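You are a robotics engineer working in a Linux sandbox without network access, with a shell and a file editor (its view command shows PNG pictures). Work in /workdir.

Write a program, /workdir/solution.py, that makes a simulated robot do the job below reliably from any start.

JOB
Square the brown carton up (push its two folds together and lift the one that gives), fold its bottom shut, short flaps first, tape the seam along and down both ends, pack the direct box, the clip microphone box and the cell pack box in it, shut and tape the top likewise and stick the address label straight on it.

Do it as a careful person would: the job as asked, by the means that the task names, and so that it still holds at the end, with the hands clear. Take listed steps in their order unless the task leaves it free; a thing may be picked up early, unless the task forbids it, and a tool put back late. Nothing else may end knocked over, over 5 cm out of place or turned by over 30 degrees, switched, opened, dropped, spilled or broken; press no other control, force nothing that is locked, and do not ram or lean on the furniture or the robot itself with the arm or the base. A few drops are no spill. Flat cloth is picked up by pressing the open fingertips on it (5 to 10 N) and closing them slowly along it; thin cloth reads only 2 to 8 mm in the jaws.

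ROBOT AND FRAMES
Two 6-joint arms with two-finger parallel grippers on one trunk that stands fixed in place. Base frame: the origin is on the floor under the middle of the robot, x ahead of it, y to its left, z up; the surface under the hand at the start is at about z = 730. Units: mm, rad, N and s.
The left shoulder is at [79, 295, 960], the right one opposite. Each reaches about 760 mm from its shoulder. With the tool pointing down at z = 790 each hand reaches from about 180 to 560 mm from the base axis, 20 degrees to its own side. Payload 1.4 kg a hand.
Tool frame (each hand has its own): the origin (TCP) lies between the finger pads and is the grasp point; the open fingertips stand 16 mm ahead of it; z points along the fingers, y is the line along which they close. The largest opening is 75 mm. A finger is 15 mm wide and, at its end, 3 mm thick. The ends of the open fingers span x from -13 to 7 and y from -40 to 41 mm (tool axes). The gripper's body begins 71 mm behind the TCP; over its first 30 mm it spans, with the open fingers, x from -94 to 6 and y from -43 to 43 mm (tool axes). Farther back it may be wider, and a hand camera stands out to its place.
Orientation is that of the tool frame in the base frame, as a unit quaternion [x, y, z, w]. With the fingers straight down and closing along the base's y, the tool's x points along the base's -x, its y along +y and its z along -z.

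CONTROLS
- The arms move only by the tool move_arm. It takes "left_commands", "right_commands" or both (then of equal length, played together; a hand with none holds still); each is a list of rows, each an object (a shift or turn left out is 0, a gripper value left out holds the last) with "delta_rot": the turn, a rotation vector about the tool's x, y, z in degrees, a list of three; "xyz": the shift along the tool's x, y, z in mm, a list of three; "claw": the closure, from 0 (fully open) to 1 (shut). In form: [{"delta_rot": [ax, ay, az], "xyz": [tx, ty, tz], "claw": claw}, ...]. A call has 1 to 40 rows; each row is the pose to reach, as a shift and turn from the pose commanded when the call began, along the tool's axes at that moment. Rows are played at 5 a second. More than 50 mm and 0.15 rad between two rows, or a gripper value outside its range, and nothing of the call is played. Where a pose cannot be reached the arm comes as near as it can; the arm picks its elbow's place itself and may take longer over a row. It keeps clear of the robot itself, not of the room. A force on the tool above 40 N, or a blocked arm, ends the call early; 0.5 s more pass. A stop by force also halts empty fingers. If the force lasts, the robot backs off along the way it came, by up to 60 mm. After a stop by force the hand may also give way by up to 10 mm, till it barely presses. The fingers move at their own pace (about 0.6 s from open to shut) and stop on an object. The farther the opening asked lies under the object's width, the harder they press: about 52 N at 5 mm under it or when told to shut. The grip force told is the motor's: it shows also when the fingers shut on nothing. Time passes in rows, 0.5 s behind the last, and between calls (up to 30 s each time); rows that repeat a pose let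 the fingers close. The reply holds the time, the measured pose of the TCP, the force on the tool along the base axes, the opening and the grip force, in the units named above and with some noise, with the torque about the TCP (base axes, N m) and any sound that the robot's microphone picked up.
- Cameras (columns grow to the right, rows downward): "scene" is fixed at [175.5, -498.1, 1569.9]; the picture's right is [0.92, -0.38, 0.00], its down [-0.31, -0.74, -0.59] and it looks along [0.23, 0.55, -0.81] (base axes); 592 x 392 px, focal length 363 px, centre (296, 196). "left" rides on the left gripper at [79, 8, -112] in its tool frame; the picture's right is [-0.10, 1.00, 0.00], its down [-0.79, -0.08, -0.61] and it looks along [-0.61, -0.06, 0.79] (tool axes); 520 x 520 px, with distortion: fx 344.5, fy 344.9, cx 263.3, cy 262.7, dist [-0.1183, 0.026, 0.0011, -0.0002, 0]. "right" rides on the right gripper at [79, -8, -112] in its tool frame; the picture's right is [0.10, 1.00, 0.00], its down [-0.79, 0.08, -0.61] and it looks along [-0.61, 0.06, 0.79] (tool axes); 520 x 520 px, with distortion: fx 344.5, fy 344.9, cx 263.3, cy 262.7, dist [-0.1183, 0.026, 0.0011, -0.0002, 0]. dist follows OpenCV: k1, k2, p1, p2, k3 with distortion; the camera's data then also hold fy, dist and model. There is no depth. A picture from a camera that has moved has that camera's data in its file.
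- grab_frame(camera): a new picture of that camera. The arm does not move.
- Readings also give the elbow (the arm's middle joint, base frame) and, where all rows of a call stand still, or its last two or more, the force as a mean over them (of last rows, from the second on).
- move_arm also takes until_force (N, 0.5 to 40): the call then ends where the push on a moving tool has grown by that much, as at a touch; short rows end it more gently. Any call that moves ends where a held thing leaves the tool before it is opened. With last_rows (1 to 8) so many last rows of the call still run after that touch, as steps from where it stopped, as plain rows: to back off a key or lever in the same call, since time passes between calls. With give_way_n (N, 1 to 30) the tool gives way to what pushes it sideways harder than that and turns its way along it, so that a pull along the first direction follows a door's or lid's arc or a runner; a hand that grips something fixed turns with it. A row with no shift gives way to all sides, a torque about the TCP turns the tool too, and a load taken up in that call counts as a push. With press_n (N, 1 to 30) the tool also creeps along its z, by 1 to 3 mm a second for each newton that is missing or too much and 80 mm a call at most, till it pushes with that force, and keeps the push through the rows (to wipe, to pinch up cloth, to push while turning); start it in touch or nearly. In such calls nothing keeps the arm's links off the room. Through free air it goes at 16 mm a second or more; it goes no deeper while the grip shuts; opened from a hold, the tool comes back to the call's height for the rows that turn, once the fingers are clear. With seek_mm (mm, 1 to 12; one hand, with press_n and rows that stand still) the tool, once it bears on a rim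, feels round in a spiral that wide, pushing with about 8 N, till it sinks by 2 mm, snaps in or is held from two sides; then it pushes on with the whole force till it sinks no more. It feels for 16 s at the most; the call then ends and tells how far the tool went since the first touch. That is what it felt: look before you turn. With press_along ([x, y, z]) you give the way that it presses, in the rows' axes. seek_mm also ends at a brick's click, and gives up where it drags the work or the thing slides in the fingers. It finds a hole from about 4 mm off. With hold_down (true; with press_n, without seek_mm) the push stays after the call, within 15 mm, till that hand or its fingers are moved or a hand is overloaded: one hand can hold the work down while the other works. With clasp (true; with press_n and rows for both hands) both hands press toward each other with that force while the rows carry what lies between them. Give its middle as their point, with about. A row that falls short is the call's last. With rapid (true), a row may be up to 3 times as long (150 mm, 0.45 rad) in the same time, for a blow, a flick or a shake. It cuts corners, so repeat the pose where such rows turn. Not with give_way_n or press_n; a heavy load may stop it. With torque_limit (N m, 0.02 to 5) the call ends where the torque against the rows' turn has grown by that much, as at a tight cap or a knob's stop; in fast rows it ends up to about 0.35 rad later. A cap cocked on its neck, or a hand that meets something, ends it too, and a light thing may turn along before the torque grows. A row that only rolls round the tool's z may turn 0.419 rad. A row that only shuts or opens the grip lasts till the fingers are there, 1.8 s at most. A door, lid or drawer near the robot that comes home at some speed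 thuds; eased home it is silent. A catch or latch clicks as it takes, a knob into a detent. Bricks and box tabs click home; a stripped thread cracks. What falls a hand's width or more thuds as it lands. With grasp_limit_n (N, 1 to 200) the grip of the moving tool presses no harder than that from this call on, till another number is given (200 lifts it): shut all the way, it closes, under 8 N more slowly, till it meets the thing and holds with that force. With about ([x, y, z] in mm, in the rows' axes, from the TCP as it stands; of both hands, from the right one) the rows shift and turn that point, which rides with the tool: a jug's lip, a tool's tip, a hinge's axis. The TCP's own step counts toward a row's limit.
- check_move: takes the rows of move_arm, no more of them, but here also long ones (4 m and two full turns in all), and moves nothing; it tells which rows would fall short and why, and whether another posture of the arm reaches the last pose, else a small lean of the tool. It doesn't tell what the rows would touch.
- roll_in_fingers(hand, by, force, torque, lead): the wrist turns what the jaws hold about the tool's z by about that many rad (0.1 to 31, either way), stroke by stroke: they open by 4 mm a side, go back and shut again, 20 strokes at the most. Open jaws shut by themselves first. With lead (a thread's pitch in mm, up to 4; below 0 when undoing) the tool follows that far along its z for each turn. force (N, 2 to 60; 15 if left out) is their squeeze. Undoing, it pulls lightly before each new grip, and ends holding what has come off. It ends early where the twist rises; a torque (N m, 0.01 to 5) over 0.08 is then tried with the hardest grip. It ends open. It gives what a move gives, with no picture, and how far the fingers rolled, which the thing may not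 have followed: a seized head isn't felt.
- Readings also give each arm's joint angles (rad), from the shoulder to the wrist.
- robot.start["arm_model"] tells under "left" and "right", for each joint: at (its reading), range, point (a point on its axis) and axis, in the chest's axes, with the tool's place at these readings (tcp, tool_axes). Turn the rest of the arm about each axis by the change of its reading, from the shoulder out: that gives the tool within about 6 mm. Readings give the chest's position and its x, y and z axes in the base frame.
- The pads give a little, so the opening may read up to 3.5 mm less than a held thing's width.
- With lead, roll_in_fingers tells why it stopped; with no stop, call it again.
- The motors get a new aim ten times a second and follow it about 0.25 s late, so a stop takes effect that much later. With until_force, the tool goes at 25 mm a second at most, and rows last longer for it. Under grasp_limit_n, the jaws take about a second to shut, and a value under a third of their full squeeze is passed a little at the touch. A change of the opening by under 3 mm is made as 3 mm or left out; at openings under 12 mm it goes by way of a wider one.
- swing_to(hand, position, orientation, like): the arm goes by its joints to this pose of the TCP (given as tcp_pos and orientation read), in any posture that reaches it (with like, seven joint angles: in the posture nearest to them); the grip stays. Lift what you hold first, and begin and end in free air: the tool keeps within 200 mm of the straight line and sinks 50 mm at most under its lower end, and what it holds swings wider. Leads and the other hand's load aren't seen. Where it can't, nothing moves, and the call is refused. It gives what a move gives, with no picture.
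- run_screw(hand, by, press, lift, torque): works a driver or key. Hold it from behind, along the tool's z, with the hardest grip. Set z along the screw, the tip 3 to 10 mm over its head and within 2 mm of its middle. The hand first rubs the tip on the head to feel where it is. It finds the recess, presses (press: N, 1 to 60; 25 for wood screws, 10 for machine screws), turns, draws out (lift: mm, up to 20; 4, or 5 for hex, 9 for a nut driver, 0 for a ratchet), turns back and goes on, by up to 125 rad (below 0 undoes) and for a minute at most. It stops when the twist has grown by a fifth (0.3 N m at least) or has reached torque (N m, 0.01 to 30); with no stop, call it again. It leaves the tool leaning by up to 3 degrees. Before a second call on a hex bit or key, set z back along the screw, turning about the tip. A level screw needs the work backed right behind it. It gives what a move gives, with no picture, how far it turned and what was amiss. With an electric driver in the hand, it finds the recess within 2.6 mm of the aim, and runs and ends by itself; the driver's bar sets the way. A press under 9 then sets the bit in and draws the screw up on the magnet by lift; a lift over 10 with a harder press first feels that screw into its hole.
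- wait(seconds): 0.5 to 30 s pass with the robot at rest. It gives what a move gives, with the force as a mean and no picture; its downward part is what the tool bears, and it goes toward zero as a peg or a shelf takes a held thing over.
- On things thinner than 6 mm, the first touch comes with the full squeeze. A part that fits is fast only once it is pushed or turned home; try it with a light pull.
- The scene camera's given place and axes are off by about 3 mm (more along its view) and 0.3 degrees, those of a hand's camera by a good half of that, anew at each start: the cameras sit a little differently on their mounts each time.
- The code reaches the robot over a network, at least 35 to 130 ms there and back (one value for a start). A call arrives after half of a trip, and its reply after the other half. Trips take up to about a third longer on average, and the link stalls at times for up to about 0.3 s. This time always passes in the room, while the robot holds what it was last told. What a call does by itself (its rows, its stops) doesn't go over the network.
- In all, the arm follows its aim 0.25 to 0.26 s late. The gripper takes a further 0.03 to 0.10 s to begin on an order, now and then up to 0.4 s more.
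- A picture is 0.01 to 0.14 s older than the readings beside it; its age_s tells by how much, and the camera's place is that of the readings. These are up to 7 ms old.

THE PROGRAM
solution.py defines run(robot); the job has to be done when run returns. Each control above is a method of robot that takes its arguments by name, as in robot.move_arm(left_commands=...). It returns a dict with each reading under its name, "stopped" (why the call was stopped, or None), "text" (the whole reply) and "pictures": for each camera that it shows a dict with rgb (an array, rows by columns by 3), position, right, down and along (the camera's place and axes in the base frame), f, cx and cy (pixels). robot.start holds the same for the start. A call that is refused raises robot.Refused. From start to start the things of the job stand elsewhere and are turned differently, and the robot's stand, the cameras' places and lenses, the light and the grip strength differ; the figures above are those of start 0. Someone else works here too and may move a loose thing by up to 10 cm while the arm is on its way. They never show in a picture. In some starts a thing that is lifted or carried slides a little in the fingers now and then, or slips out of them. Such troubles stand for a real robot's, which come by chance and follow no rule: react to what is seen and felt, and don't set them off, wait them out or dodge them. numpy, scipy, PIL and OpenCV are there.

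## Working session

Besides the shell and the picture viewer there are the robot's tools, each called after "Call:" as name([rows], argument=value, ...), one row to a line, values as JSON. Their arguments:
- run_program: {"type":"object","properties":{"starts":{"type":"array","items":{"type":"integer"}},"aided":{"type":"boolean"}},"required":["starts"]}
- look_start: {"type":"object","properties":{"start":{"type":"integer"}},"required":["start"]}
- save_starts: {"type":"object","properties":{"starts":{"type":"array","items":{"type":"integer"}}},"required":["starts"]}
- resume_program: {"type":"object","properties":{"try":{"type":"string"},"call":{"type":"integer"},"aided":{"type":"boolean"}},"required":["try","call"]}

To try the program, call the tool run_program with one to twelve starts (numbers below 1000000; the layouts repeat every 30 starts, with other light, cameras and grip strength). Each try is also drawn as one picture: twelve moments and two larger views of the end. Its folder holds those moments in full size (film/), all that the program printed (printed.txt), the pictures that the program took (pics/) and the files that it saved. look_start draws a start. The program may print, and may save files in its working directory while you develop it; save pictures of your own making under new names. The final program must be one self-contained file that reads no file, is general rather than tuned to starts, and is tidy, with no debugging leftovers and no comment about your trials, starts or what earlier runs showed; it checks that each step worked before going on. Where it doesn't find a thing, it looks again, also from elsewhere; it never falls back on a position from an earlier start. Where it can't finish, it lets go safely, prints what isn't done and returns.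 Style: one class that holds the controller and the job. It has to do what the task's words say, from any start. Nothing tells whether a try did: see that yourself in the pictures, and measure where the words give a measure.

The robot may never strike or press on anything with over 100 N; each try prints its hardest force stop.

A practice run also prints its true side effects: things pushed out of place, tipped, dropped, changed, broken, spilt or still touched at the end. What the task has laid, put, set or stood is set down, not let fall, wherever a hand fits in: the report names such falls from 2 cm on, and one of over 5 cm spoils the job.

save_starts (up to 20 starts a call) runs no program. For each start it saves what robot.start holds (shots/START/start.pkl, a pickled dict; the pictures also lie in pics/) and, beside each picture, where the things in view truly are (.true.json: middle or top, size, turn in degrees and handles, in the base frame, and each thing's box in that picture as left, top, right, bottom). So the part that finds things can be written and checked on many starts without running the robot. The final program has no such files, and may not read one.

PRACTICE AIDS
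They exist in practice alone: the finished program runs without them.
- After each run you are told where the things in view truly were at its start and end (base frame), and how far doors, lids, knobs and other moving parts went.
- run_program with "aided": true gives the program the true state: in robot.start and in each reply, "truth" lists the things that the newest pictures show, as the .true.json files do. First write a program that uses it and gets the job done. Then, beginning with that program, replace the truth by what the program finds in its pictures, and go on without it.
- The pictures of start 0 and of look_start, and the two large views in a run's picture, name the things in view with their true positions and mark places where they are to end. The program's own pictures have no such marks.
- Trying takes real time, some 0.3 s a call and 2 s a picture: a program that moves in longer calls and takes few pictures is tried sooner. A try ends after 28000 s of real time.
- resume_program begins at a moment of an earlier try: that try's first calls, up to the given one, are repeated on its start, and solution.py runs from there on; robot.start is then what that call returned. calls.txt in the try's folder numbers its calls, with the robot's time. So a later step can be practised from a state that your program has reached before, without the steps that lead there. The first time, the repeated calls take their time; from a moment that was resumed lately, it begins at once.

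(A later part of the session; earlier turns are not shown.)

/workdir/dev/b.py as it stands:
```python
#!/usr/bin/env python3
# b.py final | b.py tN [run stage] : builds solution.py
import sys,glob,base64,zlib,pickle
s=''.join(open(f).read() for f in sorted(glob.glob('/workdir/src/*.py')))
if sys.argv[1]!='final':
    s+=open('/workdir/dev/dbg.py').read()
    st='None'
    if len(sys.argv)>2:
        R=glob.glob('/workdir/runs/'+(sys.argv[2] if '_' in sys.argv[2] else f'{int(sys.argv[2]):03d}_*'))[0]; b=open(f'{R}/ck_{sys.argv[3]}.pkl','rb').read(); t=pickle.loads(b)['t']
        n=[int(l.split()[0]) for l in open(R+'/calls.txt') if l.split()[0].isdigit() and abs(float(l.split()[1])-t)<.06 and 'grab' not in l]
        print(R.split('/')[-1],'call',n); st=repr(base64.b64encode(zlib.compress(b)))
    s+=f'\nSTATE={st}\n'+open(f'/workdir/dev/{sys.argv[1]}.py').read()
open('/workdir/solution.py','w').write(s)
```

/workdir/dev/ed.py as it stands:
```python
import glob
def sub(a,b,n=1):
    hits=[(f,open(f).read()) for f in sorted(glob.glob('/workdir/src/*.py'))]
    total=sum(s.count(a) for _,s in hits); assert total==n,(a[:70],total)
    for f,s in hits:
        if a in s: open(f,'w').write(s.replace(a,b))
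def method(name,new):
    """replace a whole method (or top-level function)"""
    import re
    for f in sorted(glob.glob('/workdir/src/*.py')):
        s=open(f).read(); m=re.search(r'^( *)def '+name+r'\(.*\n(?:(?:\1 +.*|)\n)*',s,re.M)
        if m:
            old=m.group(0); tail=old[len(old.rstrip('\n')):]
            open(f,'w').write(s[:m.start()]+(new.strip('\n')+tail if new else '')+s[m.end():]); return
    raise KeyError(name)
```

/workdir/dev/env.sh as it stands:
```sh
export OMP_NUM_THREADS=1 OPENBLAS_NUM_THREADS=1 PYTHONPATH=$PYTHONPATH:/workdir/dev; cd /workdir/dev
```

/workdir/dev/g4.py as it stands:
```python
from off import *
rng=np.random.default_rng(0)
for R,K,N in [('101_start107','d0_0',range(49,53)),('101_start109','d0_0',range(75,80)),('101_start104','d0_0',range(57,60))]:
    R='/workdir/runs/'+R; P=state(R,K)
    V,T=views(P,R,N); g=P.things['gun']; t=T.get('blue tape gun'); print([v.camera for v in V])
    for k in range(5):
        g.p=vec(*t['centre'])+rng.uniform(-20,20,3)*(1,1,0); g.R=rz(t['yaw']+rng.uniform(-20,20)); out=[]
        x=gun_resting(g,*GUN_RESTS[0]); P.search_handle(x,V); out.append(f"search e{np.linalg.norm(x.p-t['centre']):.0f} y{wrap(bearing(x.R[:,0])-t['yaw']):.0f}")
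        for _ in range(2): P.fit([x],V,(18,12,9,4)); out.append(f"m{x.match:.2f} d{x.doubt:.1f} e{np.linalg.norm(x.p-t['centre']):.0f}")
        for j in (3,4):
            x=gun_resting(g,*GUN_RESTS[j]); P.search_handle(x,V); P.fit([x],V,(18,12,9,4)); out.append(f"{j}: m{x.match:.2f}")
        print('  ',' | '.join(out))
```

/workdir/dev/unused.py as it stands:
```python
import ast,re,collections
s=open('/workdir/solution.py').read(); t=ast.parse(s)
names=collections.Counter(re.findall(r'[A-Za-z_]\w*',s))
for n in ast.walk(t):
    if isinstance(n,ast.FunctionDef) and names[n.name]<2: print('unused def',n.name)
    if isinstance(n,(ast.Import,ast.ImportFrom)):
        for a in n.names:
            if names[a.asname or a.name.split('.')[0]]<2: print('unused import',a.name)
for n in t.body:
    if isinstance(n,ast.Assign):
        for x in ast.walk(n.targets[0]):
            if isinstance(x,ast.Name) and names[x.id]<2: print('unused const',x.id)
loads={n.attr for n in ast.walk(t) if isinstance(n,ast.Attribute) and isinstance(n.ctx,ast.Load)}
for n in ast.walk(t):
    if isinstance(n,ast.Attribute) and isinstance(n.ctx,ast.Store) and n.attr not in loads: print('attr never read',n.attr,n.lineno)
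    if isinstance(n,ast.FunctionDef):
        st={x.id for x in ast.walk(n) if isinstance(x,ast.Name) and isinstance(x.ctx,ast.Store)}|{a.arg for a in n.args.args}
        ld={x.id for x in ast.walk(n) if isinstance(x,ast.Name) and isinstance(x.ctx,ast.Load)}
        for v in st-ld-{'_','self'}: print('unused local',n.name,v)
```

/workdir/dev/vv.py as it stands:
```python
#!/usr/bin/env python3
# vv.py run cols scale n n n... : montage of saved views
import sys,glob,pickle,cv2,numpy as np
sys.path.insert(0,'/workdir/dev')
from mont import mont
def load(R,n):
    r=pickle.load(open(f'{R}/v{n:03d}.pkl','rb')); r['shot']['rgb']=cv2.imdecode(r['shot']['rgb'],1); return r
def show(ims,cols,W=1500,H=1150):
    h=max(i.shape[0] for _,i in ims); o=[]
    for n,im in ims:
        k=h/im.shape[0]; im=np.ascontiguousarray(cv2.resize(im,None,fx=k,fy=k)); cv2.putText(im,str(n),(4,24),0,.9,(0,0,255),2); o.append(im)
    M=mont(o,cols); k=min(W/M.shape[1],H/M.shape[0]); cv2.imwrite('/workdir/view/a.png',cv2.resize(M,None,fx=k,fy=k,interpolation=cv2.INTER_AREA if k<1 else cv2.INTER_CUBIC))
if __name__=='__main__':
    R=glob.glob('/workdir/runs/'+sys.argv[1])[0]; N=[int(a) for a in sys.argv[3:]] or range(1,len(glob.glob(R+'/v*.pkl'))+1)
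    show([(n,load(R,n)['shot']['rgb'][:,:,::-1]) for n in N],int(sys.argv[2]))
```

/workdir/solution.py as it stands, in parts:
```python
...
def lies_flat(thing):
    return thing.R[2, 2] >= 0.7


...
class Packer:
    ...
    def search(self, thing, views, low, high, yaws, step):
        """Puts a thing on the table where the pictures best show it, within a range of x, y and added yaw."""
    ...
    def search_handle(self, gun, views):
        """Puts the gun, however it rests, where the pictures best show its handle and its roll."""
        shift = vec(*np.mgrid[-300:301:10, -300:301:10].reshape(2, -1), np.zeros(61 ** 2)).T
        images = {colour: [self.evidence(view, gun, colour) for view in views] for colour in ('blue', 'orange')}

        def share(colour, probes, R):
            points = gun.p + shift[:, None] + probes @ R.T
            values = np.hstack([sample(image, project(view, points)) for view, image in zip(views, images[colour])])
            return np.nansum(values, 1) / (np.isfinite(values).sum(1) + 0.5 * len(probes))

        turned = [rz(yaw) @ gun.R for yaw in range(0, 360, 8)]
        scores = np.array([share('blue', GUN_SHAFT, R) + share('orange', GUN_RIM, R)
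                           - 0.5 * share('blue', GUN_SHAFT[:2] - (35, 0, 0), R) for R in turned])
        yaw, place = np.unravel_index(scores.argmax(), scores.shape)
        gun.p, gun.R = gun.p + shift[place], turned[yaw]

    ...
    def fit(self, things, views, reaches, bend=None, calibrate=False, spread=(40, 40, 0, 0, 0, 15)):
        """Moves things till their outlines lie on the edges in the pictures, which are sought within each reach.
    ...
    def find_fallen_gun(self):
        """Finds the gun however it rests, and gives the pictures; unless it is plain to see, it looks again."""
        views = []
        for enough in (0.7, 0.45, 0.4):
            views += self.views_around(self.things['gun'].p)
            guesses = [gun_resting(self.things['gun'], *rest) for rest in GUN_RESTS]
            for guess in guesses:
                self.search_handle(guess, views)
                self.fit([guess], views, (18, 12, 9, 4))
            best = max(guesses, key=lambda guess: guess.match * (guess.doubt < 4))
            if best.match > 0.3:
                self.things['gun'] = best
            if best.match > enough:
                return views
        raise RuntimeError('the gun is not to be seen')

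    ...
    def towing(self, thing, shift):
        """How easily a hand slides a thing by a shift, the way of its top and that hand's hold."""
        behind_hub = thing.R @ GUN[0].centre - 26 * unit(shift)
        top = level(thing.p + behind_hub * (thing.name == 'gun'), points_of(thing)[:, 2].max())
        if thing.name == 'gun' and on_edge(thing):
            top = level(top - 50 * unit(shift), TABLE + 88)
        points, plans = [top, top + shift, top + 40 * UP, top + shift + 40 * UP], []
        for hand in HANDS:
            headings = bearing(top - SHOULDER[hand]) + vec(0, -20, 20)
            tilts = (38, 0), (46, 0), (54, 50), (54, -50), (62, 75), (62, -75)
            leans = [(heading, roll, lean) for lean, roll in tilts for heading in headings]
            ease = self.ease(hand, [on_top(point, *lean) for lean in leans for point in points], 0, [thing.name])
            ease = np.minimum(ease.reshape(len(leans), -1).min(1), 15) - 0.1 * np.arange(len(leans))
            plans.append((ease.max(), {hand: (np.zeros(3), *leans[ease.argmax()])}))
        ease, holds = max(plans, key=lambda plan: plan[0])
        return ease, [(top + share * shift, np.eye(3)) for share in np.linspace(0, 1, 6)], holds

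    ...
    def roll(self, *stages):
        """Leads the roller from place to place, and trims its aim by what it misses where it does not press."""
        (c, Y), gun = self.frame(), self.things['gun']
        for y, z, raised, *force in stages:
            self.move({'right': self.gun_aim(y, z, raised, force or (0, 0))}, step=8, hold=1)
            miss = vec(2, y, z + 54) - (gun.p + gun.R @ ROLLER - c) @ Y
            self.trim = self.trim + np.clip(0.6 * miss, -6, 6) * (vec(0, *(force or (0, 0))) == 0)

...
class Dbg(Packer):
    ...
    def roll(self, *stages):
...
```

```bash
cd /workdir; . dev/env.sh; cat > /tmp/e8.py <<'EOF'
from ed import *
sub("""            for guess in guesses:
                self.search_handle(guess, views)
                self.fit([guess], views, (18, 12, 9, 4))
""","""            for guess in guesses:
                if lies_flat(guess):
                    self.search(guess, views, guess.p - 300, guess.p + 300, np.arange(0, 360, 8), 9)
                else:
                    self.search_handle(guess, views)
                self.fit([guess], views, (18, 12, 9, 4))
""")
sub('"""Puts the gun, however it rests, where the pictures best show its handle and its roll."""','"""Puts a gun that does not lie flat where the pictures best show its handle and its roll."""')
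sub("for enough in (0.7, 0.45, 0.4):","for enough in (0.62, 0.45, 0.4):")
sub("TABLE + 88)","TABLE + 100)")
EOF
python3 /tmp/e8.py; sed -i 's/x=gun_resting(g,\*GUN_RESTS\[0\]); P.search_handle(x,V)/x=gun_resting(g,*GUN_RESTS[0]); P.search(x,V,x.p-300,x.p+300,np.arange(0,360,8),9)/; s/range(5)/range(3)/' g4.py; python3 g4.py; python3 unused.py; cd /workdir; python3 dev/b.py final; awk 'length>120' solution.py; python3 -m pyflakes solution.py 2>&1 | head; python3 -c "import ast;ast.parse(open('solution.py').read())"; wc -l solution.py; grep -n "open(\|pickle\|truth" solution.py; sed -n '/def righting_plan/,/def fetch_gun/p' solution.py; cp -r src src_bak7
```

```text
['right', 'scene', 'right', 'scene']
   search e8 y-3 | m0.65 d1.0 e2 | m0.63 d1.0 e2 | 3: m0.29 | 4: m0.51
   search e2 y1 | m0.65 d1.0 e2 | m0.65 d1.0 e2 | 3: m0.32 | 4: m0.50
   search e7 y-4 | m0.66 d1.0 e2 | m0.65 d1.0 e2 | 3: m0.32 | 4: m0.52
['right', 'right', 'scene', 'right', 'scene']
   search e3 y3 | m0.56 d0.8 e5 | m0.55 d0.8 e5 | 3: m0.34 | 4: m0.41
   search e8 y-3 | m0.56 d0.8 e5 | m0.56 d0.8 e5 | 3: m0.34 | 4: m0.41
   search e6 y-2 | m0.56 d0.8 e5 | m0.56 d0.8 e5 | 3: m0.35 | 4: m0.41
['right', 'right', 'scene']
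   search e6 y-5 | m0.69 d0.8 e4 | m0.68 d0.8 e4 | 3: m0.30 | 4: m0.37
   search e5 y-4 | m0.68 d0.8 e4 | m0.68 d0.8 e4 | 3: m0.31 | 4: m0.38
   search e7 y0 | m0.69 d0.8 e4 | m0.68 d0.8 e4 | 3: m0.29 | 4: m0.38
unused def __init__
unused local check_grip p
attr never read stdout 2788
attr never read seen_t 2803
python3.13: No module named pyflakes
2785 solution.py
    def righting_plan(self):
        """The best (worth, grip, girth, place) to get the gun nearer to lying flat, if the hand gets to it.

        From an edge it is lowered till it leans on its side. From its back it is stood on its nose, or else turned
        so that this can be done next.
        """
        gun = self.things['gun']
        grips, girth, roll = righting_grips(gun)
        start = self.grip_ease('right', gun, grips, 66)
        usable = [k for k in np.argsort(-start)[:10] if start[k] > -1]
        aims = [(20, *GUN_RESTS[2]), (0, *GUN_RESTS[1])]
        if roll != 180:
            aims = [(-0.3 * tilt, rx(-tilt * roll / 90), (53 - roll / 10) * sin(tilt) + 26 * cos(tilt))
                    for tilt in (25, 35, 50)]
        places = self.free_places(gun_resting(gun, *GUN_RESTS[0]), self.carton_balls(), range(380, 600, 40),
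                                  range(-600, -300, 60), range(0, 360, 30))
        plans = []
        for (room, flat), (worth, *rest) in itertools.product(places if usable else [], aims):
            place, outward = gun_resting(flat, *rest), level(flat.p - SHOULDER['right'], 0)
            worth -= 0.04 * abs(np.linalg.norm(outward) - 430)
            if place.R[2, 2] < -0.7:
                worth += 9 * flat.R[:, 0] @ unit(outward)
            end = self.grip_ease('right', place, [grips[k] for k in usable], 66) if room > 10 else []
            if max(end, default=0) > 0 and roll == 180:
                worth += min(self.gun_handiness(place), 10)
            elif max(end, default=0) > 0:
                worth += np.clip(self.grip_ease('right', flat, GUN_CARRY[:3], 66).max(), 0, 8)
            for k, there in zip(usable, end):
                rising = place.R[2] @ grips[k][1][:, 2]
                ease = min(start[k], 12) + min(there, 12) + 0.2 * min(room, 50) + 0.1 * grips[k][0][0] - 8 * rising
                if there > 0 and rising < 0.05:
                    plans.append((worth + ease, grips[k], girth, (place.p, place.R)))
        return max(plans, key=lambda plan: plan[0], default=None)

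    def right_gun(self):
        """Lays a fallen gun flat again; if the hand cannot grip it, it is first tipped over or towed."""
        for _ in range(6):
            gun = self.things['gun']
            if lies_flat(gun):
                return
            plan = self.righting_plan()
            if plan:
                self.take('right', 'gun', *plan[1:3], 200)
                self.set_down('right', plan[3])
            elif on_edge(gun):
                self.drag('gun', *self.towing(gun, level(-105 * gun.R[:, 2], 0))[1:], 0)
            else:
                self.fetch_gun()
            self.find_fallen('gun')
        raise RuntimeError('the gun does not lie flat')

    def fetch_gun(self):
```

Call:
run_program(starts=[141,143,120,121,122,123,124,125,126,127,128,129])

```text
start 141: the program ran to its end; ended at 1278 s after 692 calls; force stops 0; side effects: none; picture: runs/102_start141/film.png
truly, at the start (base frame, mm): direct box middle [486.0, 46.0, 748.0], turned 158.0 degrees; brown carton inside top [462.0, -232.0, 803.0], turned -65.0 degrees; clip microphone box middle [503.0, 144.0, 746.0], turned 165.0 degrees; cell pack box middle [702.0, 64.0, 745.0], turned 6.0 degrees; address label middle [666.0, -70.0, 805.0], turned -93.0 degrees; brown carton left bottom flap middle [415.0, -220.0, 738.0], turned to 0.0 degrees (shut 90.0, open 0.0); brown carton front bottom flap middle [424.0, -249.0, 732.0], turned to 0.0 degrees (shut 90.0, open 0.0); brown carton left wall middle [489.0, -186.0, 738.0], turned to 2.0 degrees (shut 90.0, open 0.0); brown carton back bottom flap middle [482.0, -376.0, 741.0], turned to 0.0 degrees (shut 90.0, open 0.0); brown carton back wall middle [561.0, -340.0, 741.0], turned to 178.0 degrees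 (shut 90.0, open 0.0); brown carton left top flap middle [564.0, -151.0, 738.0], turned to 0.0 degrees (shut 90.0, open 0.0); brown carton front top flap middle [580.0, -177.0, 732.0], turned to 0.0 degrees (shut 90.0, open 0.0); brown carton back top flap middle [639.0, -304.0, 741.0], turned to 0.0 degrees (shut 90.0, open 0.0)
truly, at the end (base frame, mm): brown carton middle [490.0, -160.0, 782.0], turned -95.0 degrees; address label middle [382.0, -153.0, 835.0], turned 176.0 degrees
truly, parts that move: brown carton left bottom flap turns from 90 (shut) to 0 (open) degrees: 0 at the start, 0 to 149.6 on the way, 89.7 at the end; brown carton front bottom flap turns from 90 (shut) to 0 (open) degrees: 0 at the start, 0 to 90.5 on the way, 90 at the end; brown carton left wall turns from 90 (shut) to 0 (open) degrees: 2 at the start, 2 to 135 on the way, 88.3 at the end; brown carton back bottom flap turns from 90 (shut) to 0 (open) degrees: 0 at the start, -1.5 to 90.5 on the way, 90.1 at the end; brown carton back wall turns from 90 (shut) to 0 (open) degrees: 178 at the start, 45 to 178 on the way, 91.7 at the end; brown carton left top flap turns from 90 (shut) to 0 (open) degrees: 0 at the start, -73.2 to 147.1 on the way, 89.8 at the end; brown carton front top flap turns from 90 (shut) to 0 (open) degrees: 0 at the start, -1.4 to 90 on the way, 90 at the end; brown carton back top flap turns from 90 (shut) to 0 (open) degrees: 0 at the start, 0 to 90.3 on the way, 90.1 at the end
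Trying to make room: the cell pack box does not follow the fingertips.
Trying to make room: the cell pack box does not follow the fingertips.
The label is 0 degrees off the line of the seam.
The carton is packed, shut, taped and labelled.

start 143: the program ran to its end; ended at 1179 s after 648 calls; force stops 0; side effects: none; picture: runs/102_start143/film.png
truly, at the start (base frame, mm): brown carton middle [311.0, -230.0, 732.0], turned -61.0 degrees; direct box middle [405.0, 66.0, 748.0], turned -151.0 degrees; brown carton inside top [272.0, -251.0, 803.0], turned -61.0 degrees; clip microphone box middle [378.0, -36.0, 746.0], turned -171.0 degrees; cell pack box middle [556.0, -94.0, 745.0], turned 5.0 degrees; address label middle [539.0, 66.0, 805.0], turned -123.0 degrees; brown carton left wall middle [297.0, -203.0, 738.0], turned to 2.0 degrees (shut 90.0, open 0.0); brown carton back wall middle [379.0, -352.0, 741.0], turned to 178.0 degrees (shut 90.0, open 0.0); brown carton left bottom flap middle [225.0, -243.0, 738.0], turned to 0.0 degrees (shut 90.0, open 0.0); brown carton front bottom flap middle [236.0, -271.0, 732.0], turned to 0.0 degrees (shut 90.0, open 0.0); brown carton left top flap middle [369.0, -163.0, 738.0], turned to 0.0 degrees (shut 90.0, open 0.0); brown carton front top flap middle [387.0, -188.0, 732.0], turned to 0.0 degrees (shut 90.0, open 0.0); brown carton back bottom flap middle [303.0, -394.0, 741.0], turned to 0.0 degrees (shut 90.0, open 0.0); brown carton back top flap middle [454.0, -311.0, 741.0], turned to 0.0 degrees (shut 90.0, open 0.0); blue tape gun middle [429.0, -614.0, 759.0], turned 21.0 degrees
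truly, at the end (base frame, mm): brown carton middle [516.0, -112.0, 782.0], turned -90.0 degrees; address label middle [407.0, -115.0, 835.0], turned -178.0 degrees
truly, parts that move: brown carton left wall turns from 90 (shut) to 0 (open) degrees: 2 at the start, 2 to 135 on the way, 88.3 at the end; brown carton back wall turns from 90 (shut) to 0 (open) degrees: 178 at the start, 45 to 178 on the way, 91.7 at the end; brown carton left bottom flap turns from 90 (shut) to 0 (open) degrees: 0 at the start, 0 to 149.9 on the way, 89.7 at the end; brown carton front bottom flap turns from 90 (shut) to 0 (open) degrees: 0 at the start, 0 to 90.4 on the way, 90 at the end; brown carton left top flap turns from 90 (shut) to 0 (open) degrees: 0 at the start, -71.6 to 147.7 on the way, 90 at the end; brown carton front top flap turns from 90 (shut) to 0 (open) degrees: 0 at the start, -1.4 to 90.4 on the way, 90.3 at the end; brown carton back bottom flap turns from 90 (shut) to 0 (open) degrees: 0 at the start, -1.5 to 90.3 on the way, 90 at the end; brown carton back top flap turns from 90 (shut) to 0 (open) degrees: 0 at the start, 0 to 90.3 on the way, 90.3 at the end
Trying to pack the boxes: a move was stopped: stopped in row 5 (left hand): the held thing left the tool; the commanded pose is now the measured one.
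The label is 1 degrees off the line of the seam.
The carton is packed, shut, taped and labelled.

start 120: the program ran to its end; ended at 1104 s after 584 calls; force stops 0; side effects: none; picture: runs/102_start120/film.png
truly, at the start (base frame, mm): brown carton middle [420.0, -101.0, 732.0], turned -88.0 degrees; direct box middle [346.0, 303.0, 748.0], turned -24.0 degrees; brown carton inside top [375.0, -103.0, 803.0], turned -88.0 degrees; clip microphone box middle [342.0, 172.0, 746.0], turned -60.0 degrees; cell pack box middle [452.0, 90.0, 745.0], turned -5.0 degrees; address label middle [499.0, 265.0, 805.0], turned -63.0 degrees; brown carton left bottom flap middle [336.0, -74.0, 738.0], turned to 0.0 degrees (shut 90.0, open 0.0); brown carton front bottom flap middle [333.0, -104.0, 732.0], turned to 0.0 degrees (shut 90.0, open 0.0); brown carton left wall middle [419.0, -71.0, 738.0], turned to 2.0 degrees (shut 90.0, open 0.0); brown carton back bottom flap middle [337.0, -244.0, 741.0], turned to 0.0 degrees (shut 90.0, open 0.0); brown carton back wall middle [424.0, -241.0, 741.0], turned to 178.0 degrees (shut 90.0, open 0.0); label feeder middle [533.0, 282.0, 767.0], turned -63.0 degrees; brown carton left top flap middle [501.0, -69.0, 738.0], turned to 0.0 degrees (shut 90.0, open 0.0); brown carton front top flap middle [506.0, -99.0, 732.0], turned to 0.0 degrees (shut 90.0, open 0.0); brown carton back top flap middle [510.0, -239.0, 741.0], turned to 0.0 degrees (shut 90.0, open 0.0); carton leaflet middle [723.0, -68.0, 863.0], turned -85.0 degrees
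truly, at the end (base frame, mm): brown carton middle [508.0, -147.0, 782.0], turned -93.0 degrees; address label middle [398.0, -144.0, 835.0], turned 178.0 degrees
truly, parts that move: brown carton left bottom flap turns from 90 (shut) to 0 (open) degrees: 0 at the start, 0 to 149.3 on the way, 89.7 at the end; brown carton front bottom flap turns from 90 (shut) to 0 (open) degrees: 0 at the start, 0 to 90.4 on the way, 90 at the end; brown carton left wall turns from 90 (shut) to 0 (open) degrees: 2 at the start, 2 to 135 on the way, 88.3 at the end; brown carton back bottom flap turns from 90 (shut) to 0 (open) degrees: 0 at the start, -1.3 to 90.3 on the way, 90 at the end; brown carton back wall turns from 90 (shut) to 0 (open) degrees: 178 at the start, 45 to 178 on the way, 91.7 at the end; brown carton left top flap turns from 90 (shut) to 0 (open) degrees: 0 at the start, -69.5 to 148.1 on the way, 90 at the end; brown carton front top flap turns from 90 (shut) to 0 (open) degrees: 0 at the start, -1.5 to 90.3 on the way, 90.3 at the end; brown carton back top flap turns from 90 (shut) to 0 (open) degrees: 0 at the start, 0 to 90.3 on the way, 90.3 at the end
The label is 1 degrees off the line of the seam.
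The carton is packed, shut, taped and labelled.

start 121: the program ran to its end; ended at 1143 s after 620 calls; force stops 0; side effects: none; picture: runs/102_start121/film.png
truly, at the start (base frame, mm): brown carton middle [422.0, -107.0, 732.0], turned 0.0 degrees; direct box middle [501.0, 58.0, 748.0], turned -10.0 degrees; brown carton inside top [422.0, -151.0, 803.0], turned 0.0 degrees; clip microphone box middle [306.0, 127.0, 746.0], turned -127.0 degrees; cell pack box middle [489.0, 185.0, 745.0], turned -161.0 degrees; address label middle [644.0, 152.0, 805.0], turned -113.0 degrees; brown carton left wall middle [392.0, -107.0, 738.0], turned to 2.0 degrees (shut 90.0, open 0.0); brown carton left top flap middle [392.0, -24.0, 738.0], turned to 0.0 degrees (shut 90.0, open 0.0); brown carton left bottom flap middle [392.0, -189.0, 738.0], turned to 0.0 degrees (shut 90.0, open 0.0); brown carton front top flap middle [422.0, -20.0, 732.0], turned to 0.0 degrees (shut 90.0, open 0.0); brown carton front bottom flap middle [423.0, -193.0, 732.0], turned to 0.0 degrees (shut 90.0, open 0.0); brown carton back wall middle [562.0, -106.0, 741.0], turned to 178.0 degrees (shut 90.0, open 0.0); brown carton back top flap middle [562.0, -20.0, 741.0], turned to 0.0 degrees (shut 90.0, open 0.0); brown carton back bottom flap middle [562.0, -193.0, 741.0], turned to 0.0 degrees (shut 90.0, open 0.0); label feeder middle [679.0, 137.0, 767.0], turned -113.0 degrees; blue tape gun middle [462.0, -462.0, 759.0], turned 31.0 degrees
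truly, at the end (base frame, mm): address label middle [400.0, -123.0, 835.0], turned 180.0 degrees
truly, parts that move: brown carton left wall turns from 90 (shut) to 0 (open) degrees: 2 at the start, 2 to 135 on the way, 88.2 at the end; brown carton left top flap turns from 90 (shut) to 0 (open) degrees: 0 at the start, -73 to 147.8 on the way, 90 at the end; brown carton left bottom flap turns from 90 (shut) to 0 (open) degrees: 0 at the start, 0 to 148.7 on the way, 89.7 at the end; brown carton front top flap turns from 90 (shut) to 0 (open) degrees: 0 at the start, -1.4 to 90.3 on the way, 90.3 at the end; brown carton front bottom flap turns from 90 (shut) to 0 (open) degrees: 0 at the start, 0 to 90.3 on the way, 90 at the end; brown carton back wall turns from 90 (shut) to 0 (open) degrees: 178 at the start, 45 to 178 on the way, 91.8 at the end; brown carton back top flap turns from 90 (shut) to 0 (open) degrees: 0 at the start, 0 to 90.3 on the way, 89.9 at the end; brown carton back bottom flap turns from 90 (shut) to 0 (open) degrees: 0 at the start, -1.4 to 90.4 on the way, 90 at the end
The label is 1 degrees off the line of the seam.
The carton is packed, shut, taped and labelled.

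start 122: the program ran to its end; ended at 1197 s after 680 calls; force stops 0; side effects: none; picture: runs/102_start122/film.png
truly, at the start (base frame, mm): brown carton middle [375.0, -211.0, 732.0], turned 63.0 degrees; direct box middle [496.0, 145.0, 748.0], turned -172.0 degrees; brown carton inside top [414.0, -232.0, 803.0], turned 63.0 degrees; clip microphone box middle [360.0, 142.0, 746.0], turned 49.0 degrees; cell pack box middle [607.0, -166.0, 745.0], turned 123.0 degrees; address label middle [635.0, 45.0, 805.0], turned -108.0 degrees; brown carton left top flap middle [287.0, -200.0, 738.0], turned to 0.0 degrees (shut 90.0, open 0.0); brown carton front top flap middle [298.0, -172.0, 732.0], turned to 0.0 degrees (shut 90.0, open 0.0); brown carton left wall middle [361.0, -238.0, 738.0], turned to 2.0 degrees (shut 90.0, open 0.0); brown carton back top flap middle [362.0, -47.0, 741.0], turned to 0.0 degrees (shut 90.0, open 0.0); brown carton back wall middle [439.0, -87.0, 741.0], turned to 178.0 degrees (shut 90.0, open 0.0); brown carton left bottom flap middle [434.0, -276.0, 738.0], turned to 0.0 degrees (shut 90.0, open 0.0); brown carton front bottom flap middle [451.0, -251.0, 732.0], turned to 0.0 degrees (shut 90.0, open 0.0); brown carton back bottom flap middle [515.0, -127.0, 741.0], turned to 0.0 degrees (shut 90.0, open 0.0)
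truly, at the end (base frame, mm): brown carton middle [515.0, -132.0, 782.0], turned -87.0 degrees; address label middle [408.0, -143.0, 835.0], turned -177.0 degrees
truly, parts that move: brown carton left top flap turns from 90 (shut) to 0 (open) degrees: 0 at the start, -73.5 to 147.3 on the way, 90 at the end; brown carton front top flap turns from 90 (shut) to 0 (open) degrees: 0 at the start, -1.4 to 90.3 on the way, 90.2 at the end; brown carton left wall turns from 90 (shut) to 0 (open) degrees: 2 at the start, 2 to 135 on the way, 88.2 at the end; brown carton back top flap turns from 90 (shut) to 0 (open) degrees: 0 at the start, -0.3 to 90.3 on the way, 90.3 at the end; brown carton back wall turns from 90 (shut) to 0 (open) degrees: 178 at the start, 45 to 178 on the way, 91.8 at the end; brown carton left bottom flap turns from 90 (shut) to 0 (open) degrees: 0 at the start, 0 to 148.6 on the way, 89.7 at the end; brown carton front bottom flap turns from 90 (shut) to 0 (open) degrees: 0 at the start, 0 to 90.4 on the way, 90 at the end; brown carton back bottom flap turns from 90 (shut) to 0 (open) degrees: 0 at the start, -1.4 to 90.3 on the way, 90 at the end
The label is 0 degrees off the line of the seam.
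The carton is packed, shut, taped and labelled.

start 123: the program ran to its end; ended at 1164 s after 617 calls; force stops 0; side effects: none; picture: runs/102_start123/film.png
truly, at the start (base frame, mm): direct box middle [518.0, 104.0, 748.0], turned -93.0 degrees; brown carton inside top [493.0, -136.0, 803.0], turned -90.0 degrees; clip microphone box middle [439.0, 157.0, 746.0], turned -106.0 degrees; cell pack box middle [594.0, 23.0, 745.0], turned -115.0 degrees; address label middle [721.0, 54.0, 805.0], turned -90.0 degrees; brown carton front bottom flap middle [452.0, -136.0, 732.0], turned to 0.0 degrees (shut 90.0, open 0.0); brown carton left bottom flap middle [456.0, -106.0, 738.0], turned to 0.0 degrees (shut 90.0, open 0.0); brown carton back bottom flap middle [452.0, -276.0, 741.0], turned to 0.0 degrees (shut 90.0, open 0.0); brown carton left wall middle [538.0, -106.0, 738.0], turned to 2.0 degrees (shut 90.0, open 0.0); brown carton back wall middle [538.0, -276.0, 741.0], turned to 178.0 degrees (shut 90.0, open 0.0); brown carton left top flap middle [620.0, -106.0, 738.0], turned to 0.0 degrees (shut 90.0, open 0.0); brown carton front top flap middle [624.0, -136.0, 732.0], turned to 0.0 degrees (shut 90.0, open 0.0); brown carton back top flap middle [624.0, -276.0, 741.0], turned to 0.0 degrees (shut 90.0, open 0.0)
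truly, at the end (base frame, mm): address label middle [390.0, -138.0, 835.0], turned 176.0 degrees
truly, parts that move: brown carton front bottom flap turns from 90 (shut) to 0 (open) degrees: 0 at the start, 0 to 90.3 on the way, 90 at the end; brown carton left bottom flap turns from 90 (shut) to 0 (open) degrees: 0 at the start, 0 to 148.9 on the way, 89.7 at the end; brown carton back bottom flap turns from 90 (shut) to 0 (open) degrees: 0 at the start, -1.4 to 90.4 on the way, 90 at the end; brown carton left wall turns from 90 (shut) to 0 (open) degrees: 2 at the start, 2 to 135 on the way, 88.3 at the end; brown carton back wall turns from 90 (shut) to 0 (open) degrees: 178 at the start, 45 to 178 on the way, 91.7 at the end; brown carton left top flap turns from 90 (shut) to 0 (open) degrees: 0 at the start, -73.5 to 146.9 on the way, 90 at the end; brown carton front top flap turns from 90 (shut) to 0 (open) degrees: 0 at the start, -1.5 to 90.3 on the way, 90.3 at the end; brown carton back top flap turns from 90 (shut) to 0 (open) degrees: 0 at the start, 0 to 90.3 on the way, 90.3 at the end
The label is 0 degrees off the line of the seam.
The carton is packed, shut, taped and labelled.

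start 124: the program ran to its end; ended at 1141 s after 624 calls; force stops 0; side effects: none; picture: runs/102_start124/film.png
truly, at the start (base frame, mm): brown carton middle [385.0, -168.0, 732.0], turned -61.0 degrees; direct box middle [538.0, 72.0, 748.0], turned 164.0 degrees; brown carton inside top [346.0, -190.0, 803.0], turned -61.0 degrees; clip microphone box middle [357.0, 216.0, 746.0], turned 148.0 degrees; cell pack box middle [626.0, -163.0, 745.0], turned 32.0 degrees; address label middle [643.0, 101.0, 805.0], turned -101.0 degrees; brown carton left wall middle [371.0, -142.0, 738.0], turned to 2.0 degrees (shut 90.0, open 0.0); brown carton left bottom flap middle [299.0, -181.0, 738.0], turned to 0.0 degrees (shut 90.0, open 0.0); brown carton front bottom flap middle [310.0, -210.0, 732.0], turned to 0.0 degrees (shut 90.0, open 0.0); brown carton left top flap middle [443.0, -102.0, 738.0], turned to 0.0 degrees (shut 90.0, open 0.0); brown carton front top flap middle [461.0, -127.0, 732.0], turned to 0.0 degrees (shut 90.0, open 0.0); brown carton back wall middle [452.0, -291.0, 741.0], turned to 178.0 degrees (shut 90.0, open 0.0); brown carton back bottom flap middle [376.0, -332.0, 741.0], turned to 0.0 degrees (shut 90.0, open 0.0); brown carton back top flap middle [528.0, -250.0, 741.0], turned to 0.0 degrees (shut 90.0, open 0.0); blue tape gun middle [513.0, -507.0, 759.0], turned 8.0 degrees
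truly, at the end (base frame, mm): brown carton middle [506.0, -144.0, 782.0], turned -94.0 degrees; address label middle [399.0, -140.0, 835.0], turned 178.0 degrees
truly, parts that move: brown carton left wall turns from 90 (shut) to 0 (open) degrees: 2 at the start, 2 to 135 on the way, 88.3 at the end; brown carton left bottom flap turns from 90 (shut) to 0 (open) degrees: 0 at the start, 0 to 149.2 on the way, 89.8 at the end; brown carton front bottom flap turns from 90 (shut) to 0 (open) degrees: 0 at the start, 0 to 90.3 on the way, 90 at the end; brown carton left top flap turns from 90 (shut) to 0 (open) degrees: 0 at the start, -74.2 to 148.1 on the way, 90 at the end; brown carton front top flap turns from 90 (shut) to 0 (open) degrees: 0 at the start, -1.4 to 90.3 on the way, 90.2 at the end; brown carton back wall turns from 90 (shut) to 0 (open) degrees: 178 at the start, 45 to 178 on the way, 91.7 at the end; brown carton back bottom flap turns from 90 (shut) to 0 (open) degrees: 0 at the start, -1.4 to 90.4 on the way, 90 at the end; brown carton back top flap turns from 90 (shut) to 0 (open) degrees: 0 at the start, 0 to 90.3 on the way, 90.3 at the end
The label is 0 degrees off the line of the seam.
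The carton is packed, shut, taped and labelled.

start 125: the program ran to its end; ended at 1238 s after 669 calls; force stops 0; side effects: none; picture: runs/102_start125/film.png
truly, at the start (base frame, mm): brown carton middle [457.0, -175.0, 732.0], turned -96.0 degrees; direct box middle [407.0, 251.0, 748.0], turned -124.0 degrees; brown carton inside top [412.0, -170.0, 803.0], turned -96.0 degrees; clip microphone box middle [346.0, 73.0, 746.0], turned -77.0 degrees; cell pack box middle [552.0, 100.0, 745.0], turned 179.0 degrees; address label middle [651.0, 95.0, 805.0], turned -86.0 degrees; brown carton left bottom flap middle [378.0, -137.0, 738.0], turned to 0.0 degrees (shut 90.0, open 0.0); brown carton front bottom flap middle [371.0, -166.0, 732.0], turned to 0.0 degrees (shut 90.0, open 0.0); brown carton left wall middle [460.0, -145.0, 738.0], turned to 2.0 degrees (shut 90.0, open 0.0); brown carton back bottom flap middle [356.0, -305.0, 741.0], turned to 0.0 degrees (shut 90.0, open 0.0); brown carton back wall middle [442.0, -314.0, 741.0], turned to 178.0 degrees (shut 90.0, open 0.0); brown carton left top flap middle [542.0, -154.0, 738.0], turned to 0.0 degrees (shut 90.0, open 0.0); brown carton front top flap middle [543.0, -184.0, 732.0], turned to 0.0 degrees (shut 90.0, open 0.0); brown carton back top flap middle [528.0, -323.0, 741.0], turned to 0.0 degrees (shut 90.0, open 0.0)
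truly, at the end (base frame, mm): brown carton middle [515.0, -126.0, 782.0], turned -91.0 degrees; address label middle [406.0, -126.0, 835.0], turned 179.0 degrees
truly, parts that move: brown carton left bottom flap turns from 90 (shut) to 0 (open) degrees: 0 at the start, 0 to 148.5 on the way, 89.7 at the end; brown carton front bottom flap turns from 90 (shut) to 0 (open) degrees: 0 at the start, 0 to 90.3 on the way, 90 at the end; brown carton left wall turns from 90 (shut) to 0 (open) degrees: 2 at the start, 2 to 135 on the way, 87.3 at the end; brown carton back bottom flap turns from 90 (shut) to 0 (open) degrees: 0 at the start, -1.4 to 90.3 on the way, 90.1 at the end; brown carton back wall turns from 90 (shut) to 0 (open) degrees: 178 at the start, 45 to 178 on the way, 92.7 at the end; brown carton left top flap turns from 90 (shut) to 0 (open) degrees: 0 at the start, -71.6 to 147.6 on the way, 90 at the end; brown carton front top flap turns from 90 (shut) to 0 (open) degrees: 0 at the start, -1.5 to 90.3 on the way, 90.2 at the end; brown carton back top flap turns from 90 (shut) to 0 (open) degrees: 0 at the start, 0 to 90.3 on the way, 90.3 at the end
Trying to make room: the fingers have missed the cell pack box.
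Trying to pack the boxes: a move was stopped: stopped in row 6 (left hand): the held thing left the tool; the commanded pose is now the measured one.
The label is 0 degrees off the line of the seam.
The carton is packed, shut, taped and labelled.

start 126: the program ran to its end; ended at 1130 s after 599 calls; force stops 0; side effects: none; picture: runs/102_start126/film.png
truly, at the start (base frame, mm): brown carton middle [437.0, -22.0, 732.0], turned -53.0 degrees; direct box middle [404.0, 174.0, 748.0], turned -96.0 degrees; brown carton inside top [401.0, -49.0, 803.0], turned -53.0 degrees; clip microphone box middle [318.0, 242.0, 746.0], turned -81.0 degrees; cell pack box middle [501.0, 210.0, 745.0], turned -101.0 degrees; address label middle [605.0, 238.0, 805.0], turned -76.0 degrees; brown carton left bottom flap middle [353.0, -48.0, 738.0], turned to 0.0 degrees (shut 90.0, open 0.0); brown carton front bottom flap middle [368.0, -74.0, 732.0], turned to 0.0 degrees (shut 90.0, open 0.0); brown carton left wall middle [419.0, 2.0, 738.0], turned to 2.0 degrees (shut 90.0, open 0.0); brown carton back bottom flap middle [452.0, -186.0, 741.0], turned to 0.0 degrees (shut 90.0, open 0.0); brown carton left top flap middle [485.0, 51.0, 738.0], turned to 0.0 degrees (shut 90.0, open 0.0); brown carton back wall middle [521.0, -134.0, 741.0], turned to 178.0 degrees (shut 90.0, open 0.0); brown carton front top flap middle [506.0, 29.0, 732.0], turned to 0.0 degrees (shut 90.0, open 0.0); brown carton back top flap middle [590.0, -82.0, 741.0], turned to 0.0 degrees (shut 90.0, open 0.0); label feeder middle [641.0, 247.0, 767.0], turned -76.0 degrees
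truly, at the end (base frame, mm): brown carton middle [498.0, -127.0, 782.0], turned -94.0 degrees; direct box middle [386.0, -135.0, 755.0], turned 93.0 degrees; address label middle [386.0, -121.0, 835.0], turned 177.0 degrees
truly, parts that move: brown carton left bottom flap turns from 90 (shut) to 0 (open) degrees: 0 at the start, 0 to 149.8 on the way, 89.8 at the end; brown carton front bottom flap turns from 90 (shut) to 0 (open) degrees: 0 at the start, 0 to 90.4 on the way, 90 at the end; brown carton left wall turns from 90 (shut) to 0 (open) degrees: 2 at the start, 2 to 135 on the way, 88.3 at the end; brown carton back bottom flap turns from 90 (shut) to 0 (open) degrees: 0 at the start, -1.4 to 90.4 on the way, 90 at the end; brown carton left top flap turns from 90 (shut) to 0 (open) degrees: 0 at the start, -72.2 to 148.2 on the way, 90 at the end; brown carton back wall turns from 90 (shut) to 0 (open) degrees: 178 at the start, 45 to 178 on the way, 91.7 at the end; brown carton front top flap turns from 90 (shut) to 0 (open) degrees: 0 at the start, -1.4 to 90.3 on the way, 90.2 at the end; brown carton back top flap turns from 90 (shut) to 0 (open) degrees: 0 at the start, -0.3 to 90.3 on the way, 90.3 at the end
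The label is 0 degrees off the line of the seam.
The carton is packed, shut, taped and labelled.

start 127: the program ran to its end; ended at 1095 s after 597 calls; force stops 0; side effects: none; picture: runs/102_start127/film.png
truly, at the start (base frame, mm): brown carton middle [386.0, -166.0, 732.0], turned -87.0 degrees; direct box middle [480.0, 199.0, 748.0], turned -158.0 degrees; brown carton inside top [342.0, -168.0, 803.0], turned -87.0 degrees; clip microphone box middle [392.0, 61.0, 746.0], turned 113.0 degrees; cell pack box middle [582.0, -133.0, 745.0], turned 24.0 degrees; address label middle [646.0, 71.0, 805.0], turned -106.0 degrees; brown carton left bottom flap middle [302.0, -140.0, 738.0], turned to 0.0 degrees (shut 90.0, open 0.0); brown carton front bottom flap middle [300.0, -171.0, 732.0], turned to 0.0 degrees (shut 90.0, open 0.0); brown carton left wall middle [385.0, -136.0, 738.0], turned to 2.0 degrees (shut 90.0, open 0.0); brown carton back bottom flap middle [308.0, -310.0, 741.0], turned to 0.0 degrees (shut 90.0, open 0.0); brown carton back wall middle [394.0, -306.0, 741.0], turned to 178.0 degrees (shut 90.0, open 0.0); brown carton left top flap middle [467.0, -132.0, 738.0], turned to 0.0 degrees (shut 90.0, open 0.0); brown carton front top flap middle [473.0, -161.0, 732.0], turned to 0.0 degrees (shut 90.0, open 0.0); brown carton back top flap middle [480.0, -301.0, 741.0], turned to 0.0 degrees (shut 90.0, open 0.0); blue tape gun middle [517.0, -458.0, 759.0], turned 5.0 degrees
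truly, at the end (base frame, mm): brown carton middle [500.0, -122.0, 782.0], turned -95.0 degrees; address label middle [390.0, -115.0, 835.0], turned 177.0 degrees
truly, parts that move: brown carton left bottom flap turns from 90 (shut) to 0 (open) degrees: 0 at the start, 0 to 149.4 on the way, 89.8 at the end; brown carton front bottom flap turns from 90 (shut) to 0 (open) degrees: 0 at the start, 0 to 90.3 on the way, 90 at the end; brown carton left wall turns from 90 (shut) to 0 (open) degrees: 2 at the start, 2 to 135 on the way, 88.2 at the end; brown carton back bottom flap turns from 90 (shut) to 0 (open) degrees: 0 at the start, -1.4 to 90.3 on the way, 90 at the end; brown carton back wall turns from 90 (shut) to 0 (open) degrees: 178 at the start, 45 to 178 on the way, 91.8 at the end; brown carton left top flap turns from 90 (shut) to 0 (open) degrees: 0 at the start, -73.4 to 147.9 on the way, 90 at the end; brown carton front top flap turns from 90 (shut) to 0 (open) degrees: 0 at the start, -1.4 to 90.3 on the way, 90.3 at the end; brown carton back top flap turns from 90 (shut) to 0 (open) degrees: 0 at the start, 0 to 90.3 on the way, 89.9 at the end
The label is 1 degrees off the line of the seam.
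The carton is packed, shut, taped and labelled.

start 128: the program ran to its end; ended at 1324 s after 705 calls; force stops 0; side effects: none; picture: runs/102_start128/film.png
truly, at the start (base frame, mm): brown carton middle [488.0, -136.0, 732.0], turned -90.0 degrees; direct box middle [565.0, 63.0, 748.0], turned -118.0 degrees; brown carton inside top [443.0, -136.0, 803.0], turned -90.0 degrees; clip microphone box middle [341.0, 125.0, 746.0], turned -95.0 degrees; cell pack box middle [547.0, 190.0, 745.0], turned 5.0 degrees; address label middle [671.0, 54.0, 805.0], turned -90.0 degrees; brown carton left bottom flap middle [406.0, -106.0, 738.0], turned to 0.0 degrees (shut 90.0, open 0.0); brown carton front bottom flap middle [402.0, -136.0, 732.0], turned to 0.0 degrees (shut 90.0, open 0.0); brown carton back bottom flap middle [402.0, -276.0, 741.0], turned to 0.0 degrees (shut 90.0, open 0.0); brown carton left wall middle [488.0, -106.0, 738.0], turned to 2.0 degrees (shut 90.0, open 0.0); brown carton back wall middle [488.0, -276.0, 741.0], turned to 178.0 degrees (shut 90.0, open 0.0); brown carton left top flap middle [570.0, -106.0, 738.0], turned to 0.0 degrees (shut 90.0, open 0.0); brown carton front top flap middle [574.0, -136.0, 732.0], turned to 0.0 degrees (shut 90.0, open 0.0); brown carton back top flap middle [574.0, -276.0, 741.0], turned to 0.0 degrees (shut 90.0, open 0.0); label feeder middle [709.0, 54.0, 767.0], turned -90.0 degrees
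truly, at the end (base frame, mm): brown carton middle [498.0, -135.0, 782.0], turned -94.0 degrees; address label middle [391.0, -133.0, 835.0], turned 177.0 degrees
truly, parts that move: brown carton left bottom flap turns from 90 (shut) to 0 (open) degrees: 0 at the start, 0 to 149 on the way, 89.7 at the end; brown carton front bottom flap turns from 90 (shut) to 0 (open) degrees: 0 at the start, 0 to 90.3 on the way, 90 at the end; brown carton back bottom flap turns from 90 (shut) to 0 (open) degrees: 0 at the start, -1.4 to 90.4 on the way, 90 at the end; brown carton left wall turns from 90 (shut) to 0 (open) degrees: 2 at the start, 2 to 135 on the way, 88.2 at the end; brown carton back wall turns from 90 (shut) to 0 (open) degrees: 178 at the start, 45 to 178 on the way, 91.8 at the end; brown carton left top flap turns from 90 (shut) to 0 (open) degrees: 0 at the start, -75.3 to 148 on the way, 89.9 at the end; brown carton front top flap turns from 90 (shut) to 0 (open) degrees: 0 at the start, -1.4 to 90.3 on the way, 90.3 at the end; brown carton back top flap turns from 90 (shut) to 0 (open) degrees: 0 at the start, -0.1 to 90.3 on the way, 90.2 at the end
Trying to make room: the fingers have missed the cell pack box.
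Trying to shut and tape the bottom: the tape does not take on the carton.
The label is 0 degrees off the line of the seam.
The carton is packed, shut, taped and labelled.

start 129: the program ran to its end; ended at 1210 s after 630 calls; force stops 0; side effects: none; picture: runs/102_start129/film.png
truly, at the start (base frame, mm): brown carton middle [477.0, -76.0, 732.0], turned -93.0 degrees; direct box middle [541.0, 152.0, 748.0], turned 86.0 degrees; brown carton inside top [433.0, -74.0, 803.0], turned -93.0 degrees; clip microphone box middle [397.0, 203.0, 746.0], turned -22.0 degrees; cell pack box middle [650.0, -13.0, 745.0], turned 153.0 degrees; address label middle [699.0, 186.0, 805.0], turned -102.0 degrees; brown carton back bottom flap middle [384.0, -212.0, 741.0], turned to 0.0 degrees (shut 90.0, open 0.0); brown carton left bottom flap middle [396.0, -42.0, 738.0], turned to 0.0 degrees (shut 90.0, open 0.0); brown carton front bottom flap middle [391.0, -72.0, 732.0], turned to 0.0 degrees (shut 90.0, open 0.0); brown carton left wall middle [479.0, -46.0, 738.0], turned to 2.0 degrees (shut 90.0, open 0.0); brown carton back wall middle [470.0, -216.0, 741.0], turned to 178.0 degrees (shut 90.0, open 0.0); brown carton left top flap middle [561.0, -51.0, 738.0], turned to 0.0 degrees (shut 90.0, open 0.0); brown carton back top flap middle [556.0, -221.0, 741.0], turned to 0.0 degrees (shut 90.0, open 0.0); brown carton front top flap middle [563.0, -81.0, 732.0], turned to 0.0 degrees (shut 90.0, open 0.0); blue tape gun middle [486.0, -404.0, 759.0], turned 9.0 degrees; label feeder middle [736.0, 179.0, 767.0], turned -102.0 degrees
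truly, at the end (base frame, mm): brown carton middle [508.0, -119.0, 782.0], turned -95.0 degrees; address label middle [396.0, -114.0, 835.0], turned 176.0 degrees
truly, parts that move: brown carton back bottom flap turns from 90 (shut) to 0 (open) degrees: 0 at the start, -1.9 to 90.3 on the way, 90 at the end; brown carton left bottom flap turns from 90 (shut) to 0 (open) degrees: 0 at the start, 0 to 149.5 on the way, 89.7 at the end; brown carton front bottom flap turns from 90 (shut) to 0 (open) degrees: 0 at the start, 0 to 90.4 on the way, 90 at the end; brown carton left wall turns from 90 (shut) to 0 (open) degrees: 2 at the start, 2 to 135 on the way, 87.2 at the end; brown carton back wall turns from 90 (shut) to 0 (open) degrees: 178 at the start, 45 to 178 on the way, 92.8 at the end; brown carton left top flap turns from 90 (shut) to 0 (open) degrees: 0 at the start, -75.1 to 147.5 on the way, 90 at the end; brown carton back top flap turns from 90 (shut) to 0 (open) degrees: 0 at the start, -0.1 to 90.3 on the way, 90.3 at the end; brown carton front top flap turns from 90 (shut) to 0 (open) degrees: 0 at the start, -1.4 to 90.3 on the way, 90.2 at the end
The label is 0 degrees off the line of the seam.
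The carton is packed, shut, taped and labelled.
```

```bash
cd /workdir; cp solution.py final_102.py; ls runs/102_start128 runs/102_start128/film; ls runs/102_start128/pics | wc -l; ls runs/102_start128/pics | tail -12; cat dev/pc.py; python3 -c "
from PIL import Image;import glob
print(Image.open('runs/102_start128/film.png').size,[Image.open(f).size for f in sorted(glob.glob('runs/102_start128/film/*.png'))])"
```

```text
runs/102_start128:
calls.txt
film
film.png
pics
printed.txt
solution.py

runs/102_start128/film:
00_0s.png
01_227s.png
02_530s.png
03_683s.png
04_802s.png
05_875s.png
06_1018s.png
07_1079s.png
08_1163s.png
09_1221s.png
10_1300s.png
11_1324s.png
450
728_right.json
728_right.png
730_right.json
730_right.png
735_scene.json
735_scene.png
736_right.json
736_right.png
737_scene.json
737_scene.png
738_right.json
738_right.png
#!/usr/bin/env python3
# pc.py cols RUN_START:n,n,... [crop=x0,y0,x1,y1]: montage of the pics/ of a run
from vv import *
ims=[]; crop=None
for a in sys.argv[2:]:
    if a.startswith('crop='): crop=list(map(int,a[5:].split(','))) if a[5:] else None; continue
    r,N=a.split(':'); R='/workdir/runs/'+r.replace('_','_start')
    for n in map(int,N.split(',')):
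        im=cv2.imread(glob.glob(f'{R}/pics/{n:03d}_*.png')[0])
        if crop: im=cv2.resize(im[crop[1]:crop[3],crop[0]:crop[2]],None,fx=2,fy=2)
        ims.append((f"{r.split('_')[1]}:{n}",im))
show(ims,int(sys.argv[1]),1400,900)
(1280, 1000) [(640, 400), (640, 400), (640, 400), (640, 400), (640, 400), (640, 400), (640, 400), (640, 400), (640, 400), (640, 400), (640, 400), (640, 400)]
```

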